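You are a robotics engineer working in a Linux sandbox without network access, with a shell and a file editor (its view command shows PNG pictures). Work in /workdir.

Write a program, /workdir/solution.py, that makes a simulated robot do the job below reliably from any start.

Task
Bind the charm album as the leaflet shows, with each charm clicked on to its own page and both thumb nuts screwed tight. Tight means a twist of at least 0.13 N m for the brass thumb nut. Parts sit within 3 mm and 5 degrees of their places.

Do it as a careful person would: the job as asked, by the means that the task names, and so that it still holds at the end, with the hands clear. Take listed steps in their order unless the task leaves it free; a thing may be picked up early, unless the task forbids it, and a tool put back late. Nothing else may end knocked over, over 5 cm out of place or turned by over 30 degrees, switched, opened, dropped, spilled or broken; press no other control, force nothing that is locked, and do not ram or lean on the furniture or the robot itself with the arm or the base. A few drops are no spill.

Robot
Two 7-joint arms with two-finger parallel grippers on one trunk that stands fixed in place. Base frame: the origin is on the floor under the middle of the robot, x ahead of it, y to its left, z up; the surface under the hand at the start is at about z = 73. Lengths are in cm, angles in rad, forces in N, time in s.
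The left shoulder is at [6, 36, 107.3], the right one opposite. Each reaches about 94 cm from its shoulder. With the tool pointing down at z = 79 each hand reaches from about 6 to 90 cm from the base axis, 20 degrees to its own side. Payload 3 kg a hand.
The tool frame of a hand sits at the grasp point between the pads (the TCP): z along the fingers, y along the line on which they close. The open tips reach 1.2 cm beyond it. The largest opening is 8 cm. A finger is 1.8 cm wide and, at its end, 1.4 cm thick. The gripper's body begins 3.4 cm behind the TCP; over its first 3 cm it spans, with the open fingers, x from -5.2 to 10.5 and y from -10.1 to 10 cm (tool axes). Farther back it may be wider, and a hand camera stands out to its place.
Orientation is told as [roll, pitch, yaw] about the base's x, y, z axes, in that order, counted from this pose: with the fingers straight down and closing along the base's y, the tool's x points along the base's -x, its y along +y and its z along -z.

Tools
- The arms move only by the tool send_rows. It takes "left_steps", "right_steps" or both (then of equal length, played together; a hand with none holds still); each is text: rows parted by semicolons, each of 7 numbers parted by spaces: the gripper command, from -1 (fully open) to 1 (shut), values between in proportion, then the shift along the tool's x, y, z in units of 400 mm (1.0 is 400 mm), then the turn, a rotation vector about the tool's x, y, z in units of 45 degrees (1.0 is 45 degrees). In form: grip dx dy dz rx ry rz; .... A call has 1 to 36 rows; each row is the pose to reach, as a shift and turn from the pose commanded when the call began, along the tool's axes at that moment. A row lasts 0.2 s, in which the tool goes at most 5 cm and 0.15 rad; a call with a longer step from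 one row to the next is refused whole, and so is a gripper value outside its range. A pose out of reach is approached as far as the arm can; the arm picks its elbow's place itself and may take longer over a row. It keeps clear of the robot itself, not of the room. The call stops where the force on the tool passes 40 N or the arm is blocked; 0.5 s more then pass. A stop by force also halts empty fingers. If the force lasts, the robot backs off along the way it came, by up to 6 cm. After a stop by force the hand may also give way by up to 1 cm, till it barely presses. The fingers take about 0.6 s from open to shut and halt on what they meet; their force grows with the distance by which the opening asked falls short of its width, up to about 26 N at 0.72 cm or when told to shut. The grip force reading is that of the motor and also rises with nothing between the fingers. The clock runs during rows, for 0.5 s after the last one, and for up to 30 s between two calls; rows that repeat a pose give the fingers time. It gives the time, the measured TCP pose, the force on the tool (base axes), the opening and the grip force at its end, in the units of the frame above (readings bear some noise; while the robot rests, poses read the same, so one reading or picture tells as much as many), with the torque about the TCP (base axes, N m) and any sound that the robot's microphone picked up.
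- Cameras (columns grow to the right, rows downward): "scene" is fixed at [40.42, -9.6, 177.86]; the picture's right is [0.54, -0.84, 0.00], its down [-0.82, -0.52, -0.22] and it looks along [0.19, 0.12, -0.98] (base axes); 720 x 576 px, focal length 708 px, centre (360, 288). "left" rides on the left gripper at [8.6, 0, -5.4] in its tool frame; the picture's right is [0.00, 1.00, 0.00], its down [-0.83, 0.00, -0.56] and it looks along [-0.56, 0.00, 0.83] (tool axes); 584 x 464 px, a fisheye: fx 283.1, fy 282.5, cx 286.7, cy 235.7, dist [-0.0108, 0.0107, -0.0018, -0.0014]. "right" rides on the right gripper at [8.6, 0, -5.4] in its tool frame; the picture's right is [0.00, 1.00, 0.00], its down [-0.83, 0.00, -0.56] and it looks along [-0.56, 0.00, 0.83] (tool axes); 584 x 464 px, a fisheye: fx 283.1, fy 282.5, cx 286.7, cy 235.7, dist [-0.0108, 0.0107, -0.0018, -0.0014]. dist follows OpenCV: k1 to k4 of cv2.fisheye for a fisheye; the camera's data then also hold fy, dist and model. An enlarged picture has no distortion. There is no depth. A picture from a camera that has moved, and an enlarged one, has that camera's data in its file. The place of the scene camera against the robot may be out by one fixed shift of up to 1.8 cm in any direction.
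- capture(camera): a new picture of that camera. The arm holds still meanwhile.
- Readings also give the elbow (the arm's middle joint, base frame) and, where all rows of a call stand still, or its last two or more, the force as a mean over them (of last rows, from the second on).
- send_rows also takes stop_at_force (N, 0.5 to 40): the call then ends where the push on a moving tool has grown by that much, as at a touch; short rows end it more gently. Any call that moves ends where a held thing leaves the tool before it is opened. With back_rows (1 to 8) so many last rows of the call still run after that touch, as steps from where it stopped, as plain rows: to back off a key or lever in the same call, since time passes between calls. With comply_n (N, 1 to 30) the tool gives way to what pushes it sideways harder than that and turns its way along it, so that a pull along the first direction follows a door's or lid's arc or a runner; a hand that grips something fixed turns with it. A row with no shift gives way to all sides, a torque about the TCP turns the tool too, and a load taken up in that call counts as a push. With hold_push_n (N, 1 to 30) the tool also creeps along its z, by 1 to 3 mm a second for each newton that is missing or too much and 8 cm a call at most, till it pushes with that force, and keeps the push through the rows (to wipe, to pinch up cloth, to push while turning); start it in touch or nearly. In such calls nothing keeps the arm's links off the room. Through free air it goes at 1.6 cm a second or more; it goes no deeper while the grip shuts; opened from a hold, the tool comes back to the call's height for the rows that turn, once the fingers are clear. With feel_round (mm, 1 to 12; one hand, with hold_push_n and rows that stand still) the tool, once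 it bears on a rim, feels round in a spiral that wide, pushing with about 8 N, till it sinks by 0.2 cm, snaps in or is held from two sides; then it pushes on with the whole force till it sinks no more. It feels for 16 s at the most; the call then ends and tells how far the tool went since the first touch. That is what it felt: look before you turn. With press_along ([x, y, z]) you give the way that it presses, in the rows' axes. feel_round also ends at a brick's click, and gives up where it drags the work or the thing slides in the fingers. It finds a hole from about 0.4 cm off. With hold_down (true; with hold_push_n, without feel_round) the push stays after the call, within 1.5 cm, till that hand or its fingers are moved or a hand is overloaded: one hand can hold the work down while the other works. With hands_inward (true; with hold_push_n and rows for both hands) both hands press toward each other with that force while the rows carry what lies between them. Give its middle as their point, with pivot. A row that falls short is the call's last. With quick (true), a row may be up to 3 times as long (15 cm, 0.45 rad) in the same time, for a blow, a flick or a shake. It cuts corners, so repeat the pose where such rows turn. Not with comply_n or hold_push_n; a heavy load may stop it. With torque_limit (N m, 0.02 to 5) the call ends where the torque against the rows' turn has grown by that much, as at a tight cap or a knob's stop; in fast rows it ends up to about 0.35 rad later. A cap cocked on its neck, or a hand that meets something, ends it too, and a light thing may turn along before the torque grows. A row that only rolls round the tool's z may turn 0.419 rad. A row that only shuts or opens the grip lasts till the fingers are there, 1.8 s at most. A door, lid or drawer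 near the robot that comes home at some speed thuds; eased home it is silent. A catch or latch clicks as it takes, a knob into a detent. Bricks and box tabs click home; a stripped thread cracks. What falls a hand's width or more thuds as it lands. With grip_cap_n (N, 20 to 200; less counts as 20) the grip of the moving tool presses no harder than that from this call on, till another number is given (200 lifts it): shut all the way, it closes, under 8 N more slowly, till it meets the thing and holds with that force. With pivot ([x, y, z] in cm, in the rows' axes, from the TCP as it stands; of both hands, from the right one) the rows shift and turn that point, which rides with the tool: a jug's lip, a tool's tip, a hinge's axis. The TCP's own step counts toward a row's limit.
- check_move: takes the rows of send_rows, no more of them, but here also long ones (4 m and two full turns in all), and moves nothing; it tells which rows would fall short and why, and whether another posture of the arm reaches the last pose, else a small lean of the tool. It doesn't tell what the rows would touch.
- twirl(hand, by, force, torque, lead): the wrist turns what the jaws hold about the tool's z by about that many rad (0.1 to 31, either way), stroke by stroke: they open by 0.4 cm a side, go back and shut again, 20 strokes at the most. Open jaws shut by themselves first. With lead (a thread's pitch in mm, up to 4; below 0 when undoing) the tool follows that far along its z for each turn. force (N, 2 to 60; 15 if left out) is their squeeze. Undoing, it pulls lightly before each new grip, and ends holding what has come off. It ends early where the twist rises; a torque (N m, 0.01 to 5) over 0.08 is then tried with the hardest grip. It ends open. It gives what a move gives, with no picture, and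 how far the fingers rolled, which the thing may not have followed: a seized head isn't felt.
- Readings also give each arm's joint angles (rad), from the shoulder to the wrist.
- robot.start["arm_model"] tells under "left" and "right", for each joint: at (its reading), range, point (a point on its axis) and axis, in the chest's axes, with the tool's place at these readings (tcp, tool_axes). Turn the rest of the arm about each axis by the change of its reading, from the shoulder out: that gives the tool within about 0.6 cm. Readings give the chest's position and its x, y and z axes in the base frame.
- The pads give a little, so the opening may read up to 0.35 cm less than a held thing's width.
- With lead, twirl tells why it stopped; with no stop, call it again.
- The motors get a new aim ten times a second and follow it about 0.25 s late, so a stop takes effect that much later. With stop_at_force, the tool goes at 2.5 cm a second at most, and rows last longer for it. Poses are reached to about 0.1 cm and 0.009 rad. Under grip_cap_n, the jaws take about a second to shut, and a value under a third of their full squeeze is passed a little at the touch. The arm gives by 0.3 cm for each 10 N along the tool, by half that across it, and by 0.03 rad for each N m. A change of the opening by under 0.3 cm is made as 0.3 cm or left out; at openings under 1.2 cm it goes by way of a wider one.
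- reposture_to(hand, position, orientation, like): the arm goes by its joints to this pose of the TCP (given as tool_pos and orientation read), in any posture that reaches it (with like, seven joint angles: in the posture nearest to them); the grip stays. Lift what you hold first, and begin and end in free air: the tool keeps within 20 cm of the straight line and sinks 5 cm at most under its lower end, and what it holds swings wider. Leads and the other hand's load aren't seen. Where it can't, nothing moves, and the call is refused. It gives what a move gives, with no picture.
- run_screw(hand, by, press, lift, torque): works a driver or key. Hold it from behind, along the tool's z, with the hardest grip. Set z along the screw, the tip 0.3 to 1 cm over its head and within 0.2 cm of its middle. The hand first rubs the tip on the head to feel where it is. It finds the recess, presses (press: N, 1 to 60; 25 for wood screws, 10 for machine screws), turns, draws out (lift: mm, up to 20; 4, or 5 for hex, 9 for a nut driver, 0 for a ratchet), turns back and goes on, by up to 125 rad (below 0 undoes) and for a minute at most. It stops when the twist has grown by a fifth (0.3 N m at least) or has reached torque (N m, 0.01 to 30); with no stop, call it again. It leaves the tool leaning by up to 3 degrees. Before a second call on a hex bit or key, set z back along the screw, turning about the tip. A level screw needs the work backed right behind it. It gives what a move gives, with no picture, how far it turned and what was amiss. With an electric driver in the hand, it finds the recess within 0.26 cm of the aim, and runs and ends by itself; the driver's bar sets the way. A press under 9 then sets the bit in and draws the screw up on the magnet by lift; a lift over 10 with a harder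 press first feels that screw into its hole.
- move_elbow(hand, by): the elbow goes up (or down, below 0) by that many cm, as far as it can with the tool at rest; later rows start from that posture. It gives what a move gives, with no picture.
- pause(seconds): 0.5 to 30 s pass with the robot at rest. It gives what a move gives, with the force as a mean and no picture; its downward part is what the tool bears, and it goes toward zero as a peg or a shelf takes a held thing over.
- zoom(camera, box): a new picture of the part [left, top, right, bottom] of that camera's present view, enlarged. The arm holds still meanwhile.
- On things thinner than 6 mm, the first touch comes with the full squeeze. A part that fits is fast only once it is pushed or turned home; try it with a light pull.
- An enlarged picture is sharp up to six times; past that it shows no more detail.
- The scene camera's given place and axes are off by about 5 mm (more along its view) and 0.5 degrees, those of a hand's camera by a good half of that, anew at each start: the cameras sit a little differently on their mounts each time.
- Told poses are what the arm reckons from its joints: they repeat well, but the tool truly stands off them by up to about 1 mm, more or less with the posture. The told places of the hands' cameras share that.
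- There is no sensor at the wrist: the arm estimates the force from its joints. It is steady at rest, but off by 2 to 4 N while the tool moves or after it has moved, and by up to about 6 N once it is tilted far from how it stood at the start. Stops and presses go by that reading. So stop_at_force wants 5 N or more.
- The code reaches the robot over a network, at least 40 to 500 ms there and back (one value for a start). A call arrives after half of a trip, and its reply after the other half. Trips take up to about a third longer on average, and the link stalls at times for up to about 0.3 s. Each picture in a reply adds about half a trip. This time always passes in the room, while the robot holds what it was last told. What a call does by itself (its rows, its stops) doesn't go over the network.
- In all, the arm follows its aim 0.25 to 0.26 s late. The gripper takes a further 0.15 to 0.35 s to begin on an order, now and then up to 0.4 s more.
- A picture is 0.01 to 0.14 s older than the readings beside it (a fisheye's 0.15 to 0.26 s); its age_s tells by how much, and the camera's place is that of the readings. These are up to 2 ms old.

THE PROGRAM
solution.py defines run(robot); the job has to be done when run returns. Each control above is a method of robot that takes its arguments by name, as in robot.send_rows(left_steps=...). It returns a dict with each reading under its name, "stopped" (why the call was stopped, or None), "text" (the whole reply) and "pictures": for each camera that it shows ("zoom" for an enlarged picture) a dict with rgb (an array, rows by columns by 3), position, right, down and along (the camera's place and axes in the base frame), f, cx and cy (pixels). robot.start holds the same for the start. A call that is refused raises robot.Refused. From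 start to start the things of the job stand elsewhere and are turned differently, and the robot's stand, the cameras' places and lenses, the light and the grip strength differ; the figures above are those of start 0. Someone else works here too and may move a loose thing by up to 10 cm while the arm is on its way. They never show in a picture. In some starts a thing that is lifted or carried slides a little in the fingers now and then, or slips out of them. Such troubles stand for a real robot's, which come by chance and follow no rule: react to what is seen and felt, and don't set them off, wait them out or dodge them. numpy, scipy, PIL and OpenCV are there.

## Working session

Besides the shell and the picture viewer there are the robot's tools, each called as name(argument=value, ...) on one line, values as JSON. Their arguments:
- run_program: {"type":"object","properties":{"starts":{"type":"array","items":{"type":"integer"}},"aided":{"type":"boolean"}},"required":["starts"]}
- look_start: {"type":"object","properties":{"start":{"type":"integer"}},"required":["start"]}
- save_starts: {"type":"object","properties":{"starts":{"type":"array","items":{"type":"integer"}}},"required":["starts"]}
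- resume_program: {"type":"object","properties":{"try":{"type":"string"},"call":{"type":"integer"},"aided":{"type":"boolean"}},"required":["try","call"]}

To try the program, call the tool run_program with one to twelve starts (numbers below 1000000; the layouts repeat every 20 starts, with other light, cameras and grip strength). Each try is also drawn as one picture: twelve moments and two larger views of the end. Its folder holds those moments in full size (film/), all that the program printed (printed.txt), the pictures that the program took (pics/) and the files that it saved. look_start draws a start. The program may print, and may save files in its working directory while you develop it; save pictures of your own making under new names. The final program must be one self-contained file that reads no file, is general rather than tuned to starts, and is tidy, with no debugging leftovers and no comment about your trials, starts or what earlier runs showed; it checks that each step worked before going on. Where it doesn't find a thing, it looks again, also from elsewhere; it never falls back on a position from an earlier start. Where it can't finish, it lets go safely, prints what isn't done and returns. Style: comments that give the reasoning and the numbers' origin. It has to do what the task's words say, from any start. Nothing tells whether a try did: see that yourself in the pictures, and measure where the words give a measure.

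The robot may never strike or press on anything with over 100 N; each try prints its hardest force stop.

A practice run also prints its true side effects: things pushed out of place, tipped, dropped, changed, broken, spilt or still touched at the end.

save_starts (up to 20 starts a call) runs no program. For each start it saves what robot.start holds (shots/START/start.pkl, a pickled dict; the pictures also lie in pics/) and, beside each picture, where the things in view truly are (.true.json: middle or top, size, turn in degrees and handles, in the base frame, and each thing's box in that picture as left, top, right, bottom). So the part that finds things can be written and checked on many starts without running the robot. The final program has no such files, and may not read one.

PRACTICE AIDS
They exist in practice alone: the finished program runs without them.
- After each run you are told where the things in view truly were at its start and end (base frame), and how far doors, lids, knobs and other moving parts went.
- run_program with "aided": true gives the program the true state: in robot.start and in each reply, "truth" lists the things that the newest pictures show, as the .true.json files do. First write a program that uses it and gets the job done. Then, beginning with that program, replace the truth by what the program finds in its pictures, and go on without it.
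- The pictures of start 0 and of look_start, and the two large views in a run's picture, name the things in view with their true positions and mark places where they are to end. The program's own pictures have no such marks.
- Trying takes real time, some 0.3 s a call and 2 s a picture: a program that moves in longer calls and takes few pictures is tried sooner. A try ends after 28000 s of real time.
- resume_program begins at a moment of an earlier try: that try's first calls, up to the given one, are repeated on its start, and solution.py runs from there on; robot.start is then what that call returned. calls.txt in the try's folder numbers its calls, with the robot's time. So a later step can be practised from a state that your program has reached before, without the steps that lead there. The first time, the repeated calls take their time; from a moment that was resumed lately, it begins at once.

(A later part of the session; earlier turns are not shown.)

```bash
cd /workdir/dev; grep -B7 -A5 -m1 'shifted' /tmp/mockA.txt | cut -c1-170;grep -B7 -A5 -m1 'shifted' /tmp/mockB.txt | cut -c1-170; T=$(grep -B1 -m1 shifted /tmp/mockA.txt | head -1 | awk '{print $1}'); python3 -c "
import cv2,glob,numpy as np
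fs=[f for f in sorted(glob.glob('/tmp/m_*held.jpg')) if $T-16<int(f[7:11])<=$T]; print(fs)
cv2.imwrite('../v/a.png',np.hstack([cv2.imread(f) for f in fs[-3:]]))"
```

```text
 374 sight spine strip 1.0 [-0.02  0.    0.  ]
 374 grasp spine strip left 4.58 5.8 0.7 [-16.01  46.25] 8.88 [-0.    0.    0.95] [0. 0. 0.]
 380 held spine strip 0.97 [-0.02 -0.    0.97] [-0.02  0.   -0.01 -0.19  0.06  0.91] 5.73
 387 seat 0.97 [-0.01  0.    0.01 -0.    0.01  0.02]
 389 held spine strip 1.0 [0.01 0.   0.95] [ 0.04 -0.01  0.    0.1  -0.34 -0.93] 5.73
 393 peck [0. 0.] [-0. -0.] 0.32 3.05 0.32 [0, 0, 0]
 393 held spine strip 1.0 [-0.18  0.    1.27] [-0.31  0.   -0.2   0.01 -8.41 -0.04] 5.73
Trying again: the spine strip has shifted in the fingers.
 399 seat 0.99 [ 0.01  0.    0.    0.01 -0.   -0.  ]
 402 held spine strip 1.0 [-0.11  0.    1.21] [ 0.09 -0.    0.01 -0.   -0.01 -0.04] 5.73
 405 peck [0. 0.] [ 0. -0.] 3.06 3.05 0.28 [0, 0, 0]
 407 peck [0.15 0.  ] [0. 0.] 3.06 3.05 0.28 [0, 0, 0]
 409 peck [-0.15  0.  ] [ 0. -0.] 3.06 3.05 0.28 [0, 0, 0]
 352 sight spine strip 1.0 [0.03 0.03 0.  ]
 352 grasp spine strip left 4.72 5.8 0.7 [-156.48  -85.3 ] 9.17 [-0.   -0.    0.95] [0. 0. 0.]
 358 held spine strip 0.98 [-0.03 -0.    0.98] [ 0.04 -0.   -0.02  0.12 -0.01  0.03] 5.72
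 364 seat 0.97 [-0.01 -0.    0.01  0.    0.01 -0.01]
 366 held spine strip 0.97 [-0.02 -0.01  0.98] [-0.01 -0.    0.    0.23 -0.05  0.8 ] 5.72
 370 peck [0. 0.] [ 0. -0.] 0.22 3.05 0.22 [0, 0, 0]
 370 held spine strip 0.99 [-0.34 -0.    1.56] [ 0.49 -0.01 -0.45 -0.13 17.39 -1.02] 5.72
Trying again: the spine strip has shifted in the fingers.
 376 seat 1.0 [ 0.   -0.    0.01 -0.02  0.   -0.04]
 379 held spine strip 1.0 [-0.38 -0.    1.59] [ 0.05 -0.    0.   -0.01 -0.06  0.06] 5.72
 383 peck [0. 0.] [ 0. -0.] 1.71 3.05 0.05 [0, 0, 0]
 384 rock 0.2 [ 0.  -0.   0.2] 1.71 force [0, 0, 0]
 386 rocked 1.71
['/tmp/m_0380_held.jpg', '/tmp/m_0389_held.jpg', '/tmp/m_0393_held.jpg']
```

View /workdir/v/a.png

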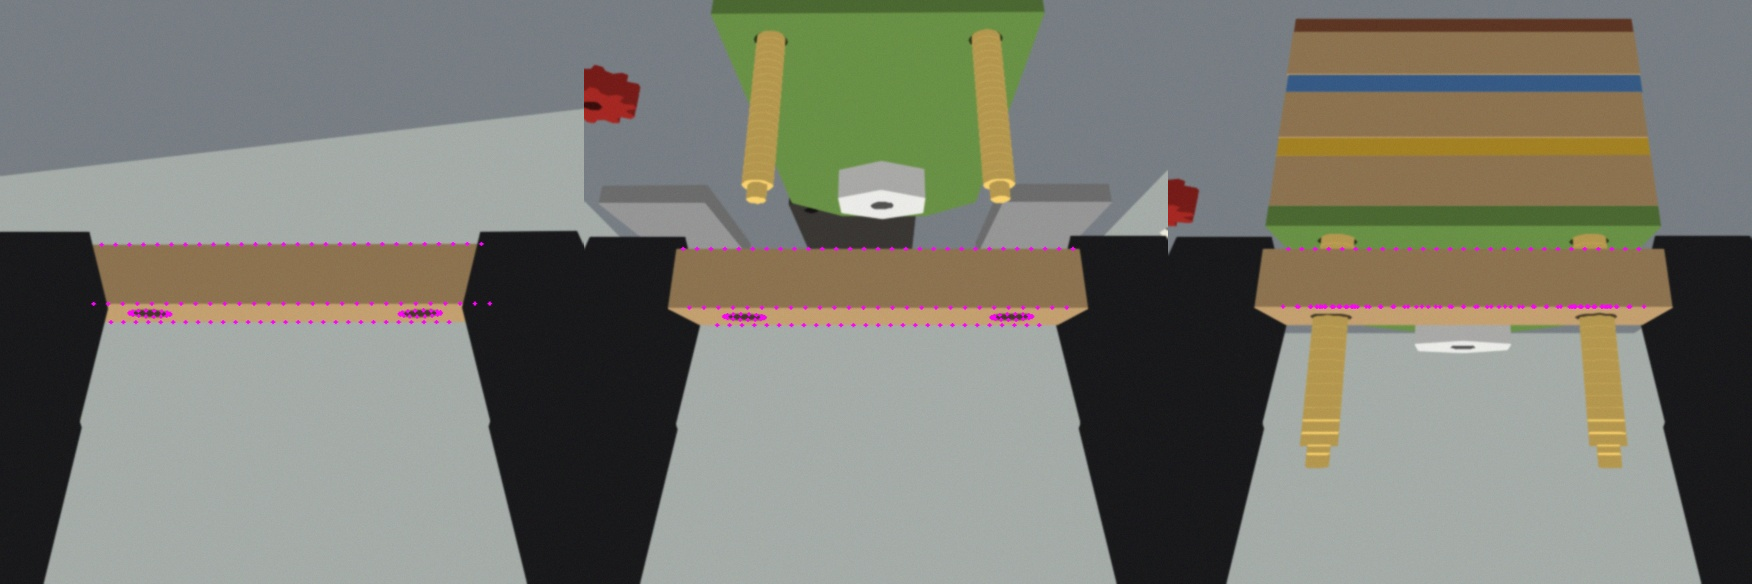

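```bash
cd /workdir; ls; wc -l src/*.py exp/dbg.py dev/*.py; cat mk.sh; cat exp/dbg.py
```

```text
base.py
dev
exp
mk.sh
mont.py
pics
runs
shots
show.py
solution.py
src
start0
v
   219 src/s1_geometry.py
   276 src/s2_vision.py
   197 src/s3_hands.py
   198 src/s4_bench.py
   239 src/s5_plan.py
   181 src/s6_survey.py
   252 src/s7_arms.py
   365 src/s8_job.py
    40 exp/dbg.py
    37 dev/c1.py
    60 dev/c2.py
    13 dev/c3.py
    15 dev/c4.py
    26 dev/c5.py
    30 dev/c6.py
    67 dev/collect1.py
    27 dev/f1.py
    19 dev/f2.py
    13 dev/g0.py
    33 dev/g1.py
    21 dev/g2.py
     9 dev/h1.py
    18 dev/i1.py
    18 dev/k1.py
    21 dev/l1.py
    16 dev/lib.py
    11 dev/m0.py
     9 dev/m1.py
   171 dev/mock.py
    13 dev/mont.py
    51 dev/p1.py
     5 dev/p2.py
    16 dev/r1.py
    10 dev/r2.py
     9 dev/r3.py
     4 dev/sub.py
    53 dev/vis0.py
  2762 total
#!/bin/sh
# usage: mk.sh [extra files]  -> solution.py
cat src/s[0-9]_*.py "$@" > solution.py && python3 -c "import ast;ast.parse(open('solution.py').read())"

import pickle
np.set_printoptions(precision=2,suppress=True,linewidth=170)
_N=[0]; _T=[0.0]; LIMIT=1150; TRIES=5
_note=Hand.note
def _noted(self,reply):
    _T[0]=reply['time']
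    if _T[0]>LIMIT: raise SystemExit('dev time limit')
    return _note(self,reply)
Hand.note=_noted
def change(a,b): return untwist(inv(a)@b)*(1,1,1,57.3,57.3,57.3)
def debug(*a,view=None,shape=None,frame=None,job=None,**extra):
    tag='    '
    if job is not None:
        b=job.bench
        pickle.dump(dict(board=b.board,album=b.album,leaflet=b.leaflet,parts=[{k:v for k,v in vars(p).items() if k not in('shape','page')} for p in b.parts],hands=[dict(mount=h.mount,opening=h.opening,beyond=h.beyond) for h in job.hands]),open('state_%04d.pkl'%_T[0],'wb'))
    if view is not None:
        ims=[]; vs=view if isinstance(view,list) else [view]
        for v in vs:
            im=v.rgb[...,::-1].copy()
            if shape is not None and frame is not None:
                P,_=visible_edges(shape,frame,v)
                for u in v.project(apply(frame,P)): cv2.circle(im,tuple(int(x) for x in u*16),20,(255,0,255),-1,cv2.LINE_AA,4)
            ims.append(im)
        _N[0]+=1; tag='d%03d'%_N[0]
        hh=max(i.shape[0] for i in ims)
        cv2.imwrite(tag+'_'+a[0]+'.jpg',np.hstack([np.pad(i,((0,hh-i.shape[0]),(0,0),(0,0))) for i in ims]))
        pickle.dump(dict(views=[(dict(v.picture,rgb=None,png=cv2.imencode('.jpg',v.rgb,[1,97])[1]),v.camera,v.screens) for v in vs],frame=frame,args=a,**extra),open(tag+'.pkl','wb'))
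    print('%4d'%_T[0],tag,*[round(float(x),2) if isinstance(x,(float,np.floating)) else np.array(x) if isinstance(x,(tuple,list)) else x for x in a])

_look=Arms.look; _L=[0]
def _looked(self,hand,points,margin):
    v=_look(self,hand,points,margin); _L[0]+=1
    if _L[0]<=SETTLE:
        t0=hand.tool; hand.note(hand.ask('pause',seconds=1.0)); t1=hand.tool; hand.tool=t0; w=_look(self,hand,points,margin); hand.tool=t1
        g=[cv2.cvtColor(x.rgb,cv2.COLOR_RGB2GRAY).astype(np.float32) for x in (v,w)]
        sh=np.array(cv2.phaseCorrelate(*g)[0])/v.scale(np.mean(points,0))
        print('     settle image',sh.round(3),'reading',(t1-t0)[:3,3].round(3),change(t0,t1)[3:])
    return v
Arms.look=_looked; SETTLE=8
```

```bash
cd /workdir; cat src/s1_geometry.py
```

```text
import re
from collections import namedtuple
from copy import copy
from functools import lru_cache
from itertools import islice

import cv2
import numpy as np
from numpy.linalg import inv, norm
from scipy.optimize import least_squares
from scipy.spatial.transform import Rotation

UP = np.array([0.0, 0.0, 1.0])


class Trouble(Exception):
    """A step did not work; the text says which and how."""


# --------------------------------------------------------------------------- poses (4 x 4, cm)

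def pose(position=(0, 0, 0), rotation=None):
    result = np.eye(4)
    result[:3, 3] = position
    if rotation is not None:
        result[:3, :3] = rotation
    return result


def turn(axis, degrees):
    return pose(rotation=Rotation.from_euler(axis, degrees, degrees=True).as_matrix())


def twist(six):
    """The pose of a shift (cm) and a rotation vector (rad)."""
    return pose(six[:3], Rotation.from_rotvec(six[3:]).as_matrix())


def untwist(frame):
    return np.r_[frame[:3, 3], Rotation.from_matrix(frame[:3, :3]).as_rotvec()]


def apply(frame, points):
    return np.asarray(points, float) @ frame[:3, :3].T + frame[:3, 3]


def raised(frame, height):
    return pose(UP * height) @ frame


def apart(a, b):
    """Distance (cm) and angle (degrees) between two poses."""
    six = untwist(inv(a) @ b)
    return norm(six[:3]), np.degrees(norm(six[3:]))


def tilt(frame):
    """Degrees between the frame's z and the vertical, whichever way up."""
    return np.degrees(np.arccos(min(1.0, abs(frame[2, 2]))))


def heading(frame):
    return np.degrees(np.arctan2(frame[1, 0], frame[0, 0]))


def levelled(frame, height):
    return pose((*frame[:2, 3], height)) @ turn("z", heading(frame))


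def wrap(angle, period=360.0):
    return (angle + period / 2) % period - period / 2


def grid(*axes):
    return np.stack(np.meshgrid(*axes, indexing="ij"), -1).reshape(-1, len(axes)).astype(float)


def span(reach, step):
    count = int(round(reach / step))
    return np.arange(-count, count + 1) * step


# --------------------------------------------------------------------------- shapes

def polar(radii, degrees):
    angles = np.radians(degrees)
    return np.c_[np.cos(angles), np.sin(angles)] * np.reshape(radii, (-1, 1))


def toothed(count, profile):
    """An outline that repeats a profile of (degrees, radius) corners count times."""
    angles, radii = np.array(profile, float).T
    return np.vstack([polar(radii, angles + k * 360 / count) for k in range(count)])


def along_outline(corners, spacing):
    """Points along a closed outline, clear of its corners, and their tangents."""
    points, tangents = [], []
    for a, b in zip(corners, np.roll(corners, -1, 0)):
        count = max(1, round(norm(b - a) / spacing))
        points.append(a + np.outer((np.arange(count) + 0.5) / count, b - a))
        tangents.append(np.tile((b - a) / norm(b - a), (count, 1)))
    return np.vstack(points), np.vstack(tangents)


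def circle(centre, radius, count=16):
    """A clockwise ring, so that as a hole it has the material on its left like an outline."""
    angles = -np.arange(count) * 360 / count
    return centre + polar(radius, angles), polar(1, angles - 90)


def at_height(flat, height=0.0):
    return np.c_[flat, np.full(len(flat), height)]


class Plate:
    """A flat part: an outline with round holes, given a thickness. The origin is its middle.

    It looks the same after a turn by period degrees (0: any), and turned over about its x. A pinch is a
    line through two opposite walls: its direction in degrees and how far it passes from the middle.
    """

    def __init__(self, corners, thick, holes, bore, period, pinches, spacing=0.2):
        self.corners, self.thick, self.period = np.array(corners, float), thick, period
        self.holes, self.pinches = np.array(holes, float), pinches
        self.radius = norm(self.corners, axis=1).max()
        rim = along_outline(self.corners, spacing)
        rings = [circle(hole, bore) for hole in self.holes]
        self.points = np.vstack([rim[0]] + [ring[0] for ring in rings])
        self.tangents = np.vstack([rim[1]] + [ring[1] for ring in rings])
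        self.on_rim = np.arange(len(self.points)) < len(rim[0])
        inner = grid(*[np.linspace(-0.6 * half, 0.6 * half, int(1.4 * half) + 2) for half in self.box()[:2]])
        face = np.vstack([self.corners, rim[0], self.holes, inner])
        self.solid = np.vstack([at_height(face, thick / 2), at_height(face, -thick / 2)])

    def box(self):
        return np.r_[np.abs(self.corners).max(0), self.thick / 2]

    def edges(self, eyes):
        """Points and tangents of both faces' edges, and which of them each eye (n x 3) sees."""
        outward = self.tangents[:, ::-1] * [1, -1]
        rays = eyes[:, None, :2] - self.points
        # The far face's rim shows where the wall turns to the eye by 15 degrees or more.
        wall = ((rays * outward).sum(2) > 0.25 * norm(rays, axis=2)) & self.on_rim
        half = self.thick / 2
        seen = np.hstack([wall | (side * eyes[:, 2:] > half) for side in (1, -1)])
        points = np.vstack([at_height(self.points, half), at_height(self.points, -half)])
        return points, np.vstack([at_height(self.tangents)] * 2), seen


# All sizes were measured in enlarged pictures. Pages, strips and the album share their axes: x runs
# from the spine to the tag hole, z is up.
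SPINE_X, POST_Y, PIN_X = -5.3, 2.0, 2.4
POST_RADIUS, POST_TIP_RADIUS, POST_HEIGHT = 0.25, 0.15, 6.35
PIN_HEIGHT = 0.65
# The posts' thread ends in a small ledge this far under their tips, on which a hole can catch.
LEDGE = 0.91
PAGE = Plate([(-6.2, -2.9), (4.7, -2.9), (6.2, -1.4), (6.2, 1.4), (4.7, 2.9), (-6.2, 2.9)], 0.3,
             [(SPINE_X, -POST_Y), (SPINE_X, POST_Y), (5.3, 0)], 0.3, 360, grid([90], (-SPINE_X, 3, 0, -3)), 0.3)
STRIP = Plate([(-0.9, -2.9), (0.9, -2.9), (0.9, 2.9), (-0.9, 2.9)], 0.8,
              [(0, -POST_Y), (0, POST_Y)], 0.3, 180, [(90, 0), *grid([0], span(2.1, 0.7))])
ANY_WAY = grid(np.arange(0, 180, 15), [0])
NUT = Plate(toothed(40, [(0, 0.88)]), 1.1, [(0, 0)], 0.28, 0, ANY_WAY)


def charm(count, profile, period, pinches=ANY_WAY):
    return Plate(toothed(count, profile), 0.8, [(0, 0)], 0.29, period, pinches)


RING = charm(40, [(0, 1.2)], 0)
FLOWER = charm(6, [(0, 1.3), (7.5, 1.28), (15, 1.22), (22.5, 1.13), (30, 1.02), (37.5, 1.13),
                   (45, 1.22), (52.5, 1.28)], 60)
HEXAGON = charm(6, [(0, 1.35)], 60, grid([30, 90, 150], [0]))
SUN = charm(12, [(0, 1.4), (15, 1.05)], 30)
COG = charm(10, [(-11.25, 1.1), (-4.75, 1.4), (4.75, 1.4), (11.25, 1.1)], 36)


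class Posts:
    """The posts at those feet from a height up, with the back cover's edges while it lies bare."""

    period = 360

    def __init__(self, feet, height):
        self.feet, self.height = feet, height

    def edges(self, eyes):
        points, tangents = [], []
        if self.height == 0:
            flat = np.abs(PAGE.points[:, 0] - SPINE_X) > 0.31
            points, tangents = [at_height(PAGE.points[flat])], [at_height(PAGE.tangents[flat])]
        heights = np.linspace(self.height + 0.1, POST_HEIGHT - 0.25, 20)
        for foot in self.feet:
            ray = eyes[:, :2].mean(0) - foot
            for side in (1, -1):
                flank = foot + side * POST_RADIUS * ray[::-1] * [1, -1] / norm(ray)
                points.append(np.c_[np.tile(flank, (len(heights), 1)), heights])
                tangents.append(np.tile(UP, (len(heights), 1)))
            ring, ring_tangents = circle(foot, POST_TIP_RADIUS)
            points.append(at_height(ring, POST_HEIGHT))
            tangents.append(at_height(ring_tangents))
        points = np.vstack(points)
        return points, np.vstack(tangents), np.ones((len(eyes), len(points)), bool)


class Lines:
    """Straight edges, each given by its two ends, that show from any side."""

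    period = 360

    def __init__(self, ends, spacing):
        points, tangents = [], []
        for a, b in np.array(ends, float):
            count = max(1, round(norm(b - a) / spacing))
            points.append(a + np.outer((np.arange(count) + 0.5) / count, b - a))
            tangents.append(np.tile((b - a) / norm(b - a), (count, 1)))
        self.points, self.tangents = np.vstack(points), np.vstack(tangents)

    def edges(self, eyes):
        return self.points, self.tangents, np.ones((len(eyes), len(self.points)), bool)
```

```bash
cd /workdir; cat src/s2_vision.py
```

```text
# --------------------------------------------------------------------------- pictures and edge fits

def camera_pose(picture):
    axes = np.array([picture["right"], picture["down"], picture["along"]], float).T
    return pose(picture["position"], Rotation.from_matrix(axes).as_matrix())


def pixels(lens, points):
    """Where points, given in the camera's frame, fall in its picture."""
    flat = points[..., :2] / np.maximum(points[..., 2:], 1e-3)
    if "dist" in lens:
        off = np.maximum(norm(points[..., :2], axis=-1, keepdims=True), 1e-9)
        angle = np.arctan2(off, points[..., 2:])
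        bent = angle * (1 + sum(k * angle ** (2 * i + 2) for i, k in enumerate(lens["dist"])))
        flat = points[..., :2] / off * bent
    return flat * [lens["f"], lens.get("fy", lens["f"])] + [lens["cx"] - 0.5, lens["cy"] - 0.5]


def sample(image, places):
    return cv2.remap(image, places.astype(np.float32), None, cv2.INTER_LINEAR,
                     borderMode=cv2.BORDER_REPLICATE)


def behind_box(eye, points, frame, half):
    """Which points a box (its pose and half sizes) hides from the eye."""
    start, ends = apply(inv(frame), eye), apply(inv(frame), points)
    rays = ends - start
    rays[np.abs(rays) < 1e-9] = 1e-9
    a, b = (-np.asarray(half) - start) / rays, (np.asarray(half) - start) / rays
    enter, leave = np.minimum(a, b).max(-1), np.maximum(a, b).min(-1)
    return (enter < leave) & (enter < 1) & (leave > 0)


class View:
    """A picture, its camera's pose, and the boxes (fingers, a held part) that are in the way."""

    def __init__(self, picture, camera, screens=()):
        self.picture, self.camera, self.screens = picture, camera, list(screens)
        self.rgb = picture["rgb"]
        self.cache = {}

    def project(self, points):
        return pixels(self.picture, apply(inv(self.camera), points))

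    def shows(self, points, border=3):
        places = self.project(points)
        seen = ((places > border) & (places < np.array(self.rgb.shape[1::-1]) - border)).all(-1)
        for frame, half in self.screens:
            seen &= ~behind_box(self.camera[:3, 3], points, frame, half)
        return seen

    def scale(self, point):
        """Pixels to the cm at that point."""
        return self.picture["f"] / max(apply(inv(self.camera), point)[2], 1.0)

    def blurred(self, sigma):
        sigma = round(max(sigma, 0.75) * 4) / 4
        if sigma not in self.cache:
            self.cache[sigma] = cv2.GaussianBlur(self.rgb.astype(np.float32), (0, 0), sigma)
        return self.cache[sigma], sigma

    def tones(self, greys):
        """Hue, saturation and lightness against the grey that most of those points show."""
        if "tones" not in self.cache:
            image = self.blurred(1)[0] + 1
            greys = greys[self.shows(greys)]
            grey = np.median(sample(image, self.project(greys)[None]) if len(greys) > 20 else image, (0, 1))
            red, green, blue = np.moveaxis(np.log(image / grey), 2, 0)
            x, y = red - green, (red + green) / 2 - blue
            self.cache["tones"] = np.degrees(np.arctan2(y, x)), np.hypot(x, y), (image / grey).mean(2)
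        return self.cache["tones"]

    def nearness(self, shrink):
        """For 8 directions, how near (0 to 100) each place of the shrunk picture is to such an edge."""
        if ("near", shrink) not in self.cache:
            # Edges are traced at twice the size, so that a hole's or a tooth's still come apart.
            fine = min(1.0, 2 * shrink)
            small = cv2.resize(self.rgb.astype(np.float32), None, fx=fine, fy=fine,
                               interpolation=cv2.INTER_AREA)
            small = cv2.GaussianBlur(small, (0, 0), 0.8)
            dx, dy = cv2.Sobel(small, cv2.CV_32F, 1, 0), cv2.Sobel(small, cv2.CV_32F, 0, 1)
            best = (dx ** 2 + dy ** 2).argmax(2)[..., None]
            dx, dy = (np.take_along_axis(d, best, 2)[..., 0] for d in (dx, dy))
            edge = cv2.Canny(dx.astype(np.int16), dy.astype(np.int16), 16, 32, L2gradient=True) > 0
            direction = np.degrees(np.arctan2(dx, -dy))
            maps = []
            for k in range(8):
                such = edge & (np.abs(wrap(direction - k * 22.5, 180)) < 22.5)
                away = cv2.distanceTransform((~such).astype(np.uint8), cv2.DIST_L2, 3)
                near = np.clip(1 - away * shrink / fine / 2.5, 0, 1) * 100
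                maps.append(cv2.resize(near, None, fx=shrink / fine, fy=shrink / fine,
                                       interpolation=cv2.INTER_AREA).astype(np.uint8))
            self.cache["near", shrink] = np.array(maps)
        return self.cache["near", shrink]

    def trace(self, points, tangents, reach):
        """Seeks an edge within reach (cm) across each tangent.

        Gives the normal (camera frame) of the plane through the camera and the edge found, so that
        its product with a point is the miss in cm, and whether there was an edge at all.
        """
        places = self.project(points)
        along = self.project(points + 0.01 * tangents) - places
        along /= norm(along, axis=1, keepdims=True) + 1e-12
        across = along[:, ::-1] * [1, -1]
        width = max(2.5, reach * self.scale(points.mean(0)))
        image, sigma = self.blurred(width / 8)
        offsets = np.linspace(-width, width, 25)
        step = offsets[1] - offsets[0]
        line = places[:, None] + across[:, None] * offsets[:, None]
        slope = np.zeros((len(points), len(offsets), 3), np.float32)
        for aside in (-1, 0, 1):
            there = line + aside * sigma * along[:, None]
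            slope += sample(image, there + sigma * across[:, None])
            slope -= sample(image, there - sigma * across[:, None])
        slope = norm(slope, axis=2) / 3
        before, middle, after = slope[:, :-2], slope[:, 1:-1], slope[:, 2:]
        # A change under 6 grey levels is grain or the soft edge of a shadow.
        peak = (middle > before) & (middle >= after) & (middle > 6)
        liking = peak * np.sqrt(middle) * np.exp(-1.5 * (offsets[1:-1] / width) ** 2)
        pick = np.arange(len(points)), liking.argmax(1)
        bend = np.minimum(before[pick] - 2 * middle[pick] + after[pick], -1e-6)
        shift = offsets[1:-1][pick[1]] + step * (before[pick] - after[pick]) / (2 * bend)
        found = peak.any(1)
        edge = places + across * np.where(found, shift, 0)[:, None]
        flat = (edge - [self.picture["cx"] - 0.5, self.picture["cy"] - 0.5]) / self.picture["f"]
        planes = np.c_[across, -(across * flat).sum(1)]
        return planes / norm(planes, axis=1, keepdims=True), found


def visible_edges(shape, frame, view):
    """The shape's edge points and tangents (its own frame) that the view shows."""
    points, tangents, seen = shape.edges(apply(inv(frame), view.camera[:3, 3])[None])
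    seen = seen[0] & view.shows(apply(frame, points))
    return points[seen], tangents[seen]


def search(shape, views, frames, shifts, step, keep):
    """Tries every pose with every shift on a grid of step cm, and gives the best unlike ones."""
    frames = np.array(frames)
    middle = frames[:, :3, 3].mean(0)
    total = np.zeros((len(frames), len(shifts)), np.float32)
    for view in views:
        shrink = min(1.0, round(1 / (step * view.scale(middle)), 2))
        moves = np.rint((view.project(middle + shifts) - view.project(middle)) * shrink).astype(int)
        wide = np.abs(moves).max()
        maps = np.pad(view.nearness(shrink), ((0, 1), (wide, wide), (wide, wide)))
        windows = np.lib.stride_tricks.sliding_window_view(maps, (2 * wide + 1,) * 2, (1, 2))
        eyes = np.einsum("hji,hj->hi", frames[:, :3, :3], view.camera[:3, 3] - frames[:, :3, 3])
        points, tangents, seen = shape.edges(eyes)
        sums = np.zeros((len(frames), 2 * wide + 1, 2 * wide + 1), np.uint16)
        counts = np.zeros(len(frames))
        for i in np.flatnonzero(seen.any(0)):
            point = frames[:, :3, :3] @ points[i] + frames[:, :3, 3]
            place = view.project(point)
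            along = view.project(point + 0.01 * frames[:, :3, :3] @ tangents[i]) - place
            direction = np.rint(np.arctan2(along[:, 1], along[:, 0]) * 8 / np.pi).astype(int) % 8
            u, v = np.clip(np.rint((place + 0.5) * shrink - 0.5).astype(int), 0,
                           np.array(windows.shape[2:0:-1]) - 1).T
            shown = seen[:, i] & view.shows(point)
            sums += windows[np.where(shown, direction, 8), v, u]
            counts += shown
        # Each point costs 35, so a pose gains by explaining more edge, not by showing more of it.
        total += sums[:, moves[:, 1] + wide, moves[:, 0] + wide] - 35 * counts[:, None]
    best = total.argmax(1)
    found = []
    for h in np.argsort(-total.max(1))[:40 * keep]:
        frame = pose(shifts[best[h]]) @ frames[h]
        if all(apart(frame, other)[0] > 3 * step or twisted(shape, frame, other) > 14
               for other in found):
            found.append(frame)
        if len(found) == keep:
            break
    return found


def twisted(shape, a, b):
    """Degrees by which two poses of a shape differ, not counting what looks the same."""
    between = inv(a) @ b
    spin = abs(wrap(heading(between), shape.period)) if shape.period else 0.0
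    return max(tilt(between), spin)


def alike(shape, frame, other):
    """Of the poses in which a shape looks as it does in frame, the one nearest to the other."""
    if (inv(other) @ frame)[2, 2] < 0 and shape is not PAGE:
        frame = frame @ turn("x", 180)
    spin = heading(inv(other) @ frame)
    return frame @ turn("z", (wrap(spin, shape.period) if shape.period else 0.0) - spin)


def refine(shape, views, frame, doubt, reaches, expected=None):
    """Draws a pose to the edges in the views; doubt (6 sigmas) ties it to the expected pose.

    Gives the pose and the share of its visible edge that lies on an edge in the pictures.
    """
    expected = frame if expected is None else expected
    share = 0.0
    for reach in reaches:
        seen = []
        for view in views:
            points, tangents = visible_edges(shape, frame, view)
            if len(points):
                planes, found = view.trace(apply(frame, points), tangents @ frame[:3, :3].T, reach)
                slack = max(reach / 3, 0.8 / view.scale(frame[:3, 3]))
                seen.append((points, planes @ view.camera[:3, :3].T, view.camera[:3, 3], found, slack))
        if sum(len(entry[0]) for entry in seen) < 20:
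            return frame, 0.0
        for _ in range(3):
            matrix = np.diag(1 / np.square(doubt))
            pull = -matrix @ untwist(inv(expected) @ frame)
            hits = []
            for points, planes, eye, found, slack in seen:
                miss = ((apply(frame, points) - eye) * planes).sum(1)
                local = planes @ frame[:3, :3]
                slopes = np.c_[local, np.cross(points, local)]
                weight = found / (1 + (miss / slack) ** 2) ** 2 / (3 * slack) ** 2
                matrix = matrix + slopes.T @ (slopes * weight[:, None])
                pull = pull - slopes.T @ (weight * miss)
                hits.append(found & (np.abs(miss) < 1.2 * slack))
            frame = frame @ twist(np.linalg.solve(matrix, pull))
        share = float(np.concatenate(hits).mean())
    return frame, share


REACHES = (0.2, 0.15, 0.1, 0.07, 0.045, 0.045)
LOOSE = np.array([1.0, 1.0, 1.0, 0.5, 0.5, 0.5])
LEVEL = np.array([1.0, 1.0, 0.15, 0.004, 0.004, 0.5])
STILL = np.zeros((1, 3))


def locate(shape, views, frames, shifts, doubt, step=0.1, keep=3, guess=None, bonus=lambda frame: 0.0):
    """The best fit, and its share, from the best of the poses and shifts tried and from a guess."""
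    best = max((refine(shape, views, frame, doubt, REACHES) for frame in search(shape, views, frames, shifts, step, keep)),
               key=lambda fit: fit[1] + bonus(fit[0]))
    if guess is not None:
        # Some poses look much alike from one side, so another has to fit clearly better than the guess.
        kept = refine(shape, views, guess, doubt, REACHES)
        if kept[1] > best[1] - 0.04:
            return kept
    return best


def held_fit(shape, view, tool, load):
    """Fits a held part, which may have slid along the pads, pivoted between them or, if round, spun."""
    pivot = pose((0, 0, load[2, 3]))
    loads = [pivot @ turn("y", angle) @ inv(pivot) @ load for angle in span(15, 2.5 if shape is PAGE else 7.5)]
    if shape.period and len(shape.holes) == 1:
        loads = [one @ turn("z", yaw) for one in loads for yaw in span(shape.period / 2, 6)]
    # So near the camera a shift changes the whole look, so each is tried as a pose of its own.
    frames = [tool @ pose(shift) @ one for shift in grid(span(0.9, 0.15), [0], span(0.45, 0.15)) for one in loads]
    frame, share = locate(shape, [view], frames, STILL, np.array([0.3, 0.3, 0.2, 0.1, 0.1, 0.3]), 0.08, 4,
                          tool @ load)
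    return inv(tool) @ frame, share


def spins(shape, frame, step=0.3):
    """The pose turned about its own z in steps that move the rim by step cm at most."""
    if not shape.period:
        return [frame]
    count = int(np.ceil(np.radians(shape.period) * shape.radius / step)) + 1
    return [frame @ turn("z", shape.period * k / count) for k in range(count)]


def any_way_up(shape, position, step):
    """Poses with the part's axis anywhere from upright to level, some 10 degrees apart, and spun about it."""
    spun = np.array(spins(shape, np.eye(4), step))
    frames = []
    for lean in range(0, 91, 10):
        count = max(1, round(36 * np.sin(np.radians(lean))))
        frames += [pose(position) @ turn("z", way) @ turn("y", lean) @ spun for way in np.arange(count) * 360 / count]
    frames = np.concatenate(frames)
    # Nothing here is high enough to prop a part's end more than 2 cm over its middle.
    return frames[np.abs(frames[:, 2, :3] @ shape.solid.T).max(1) < 2.3]
```

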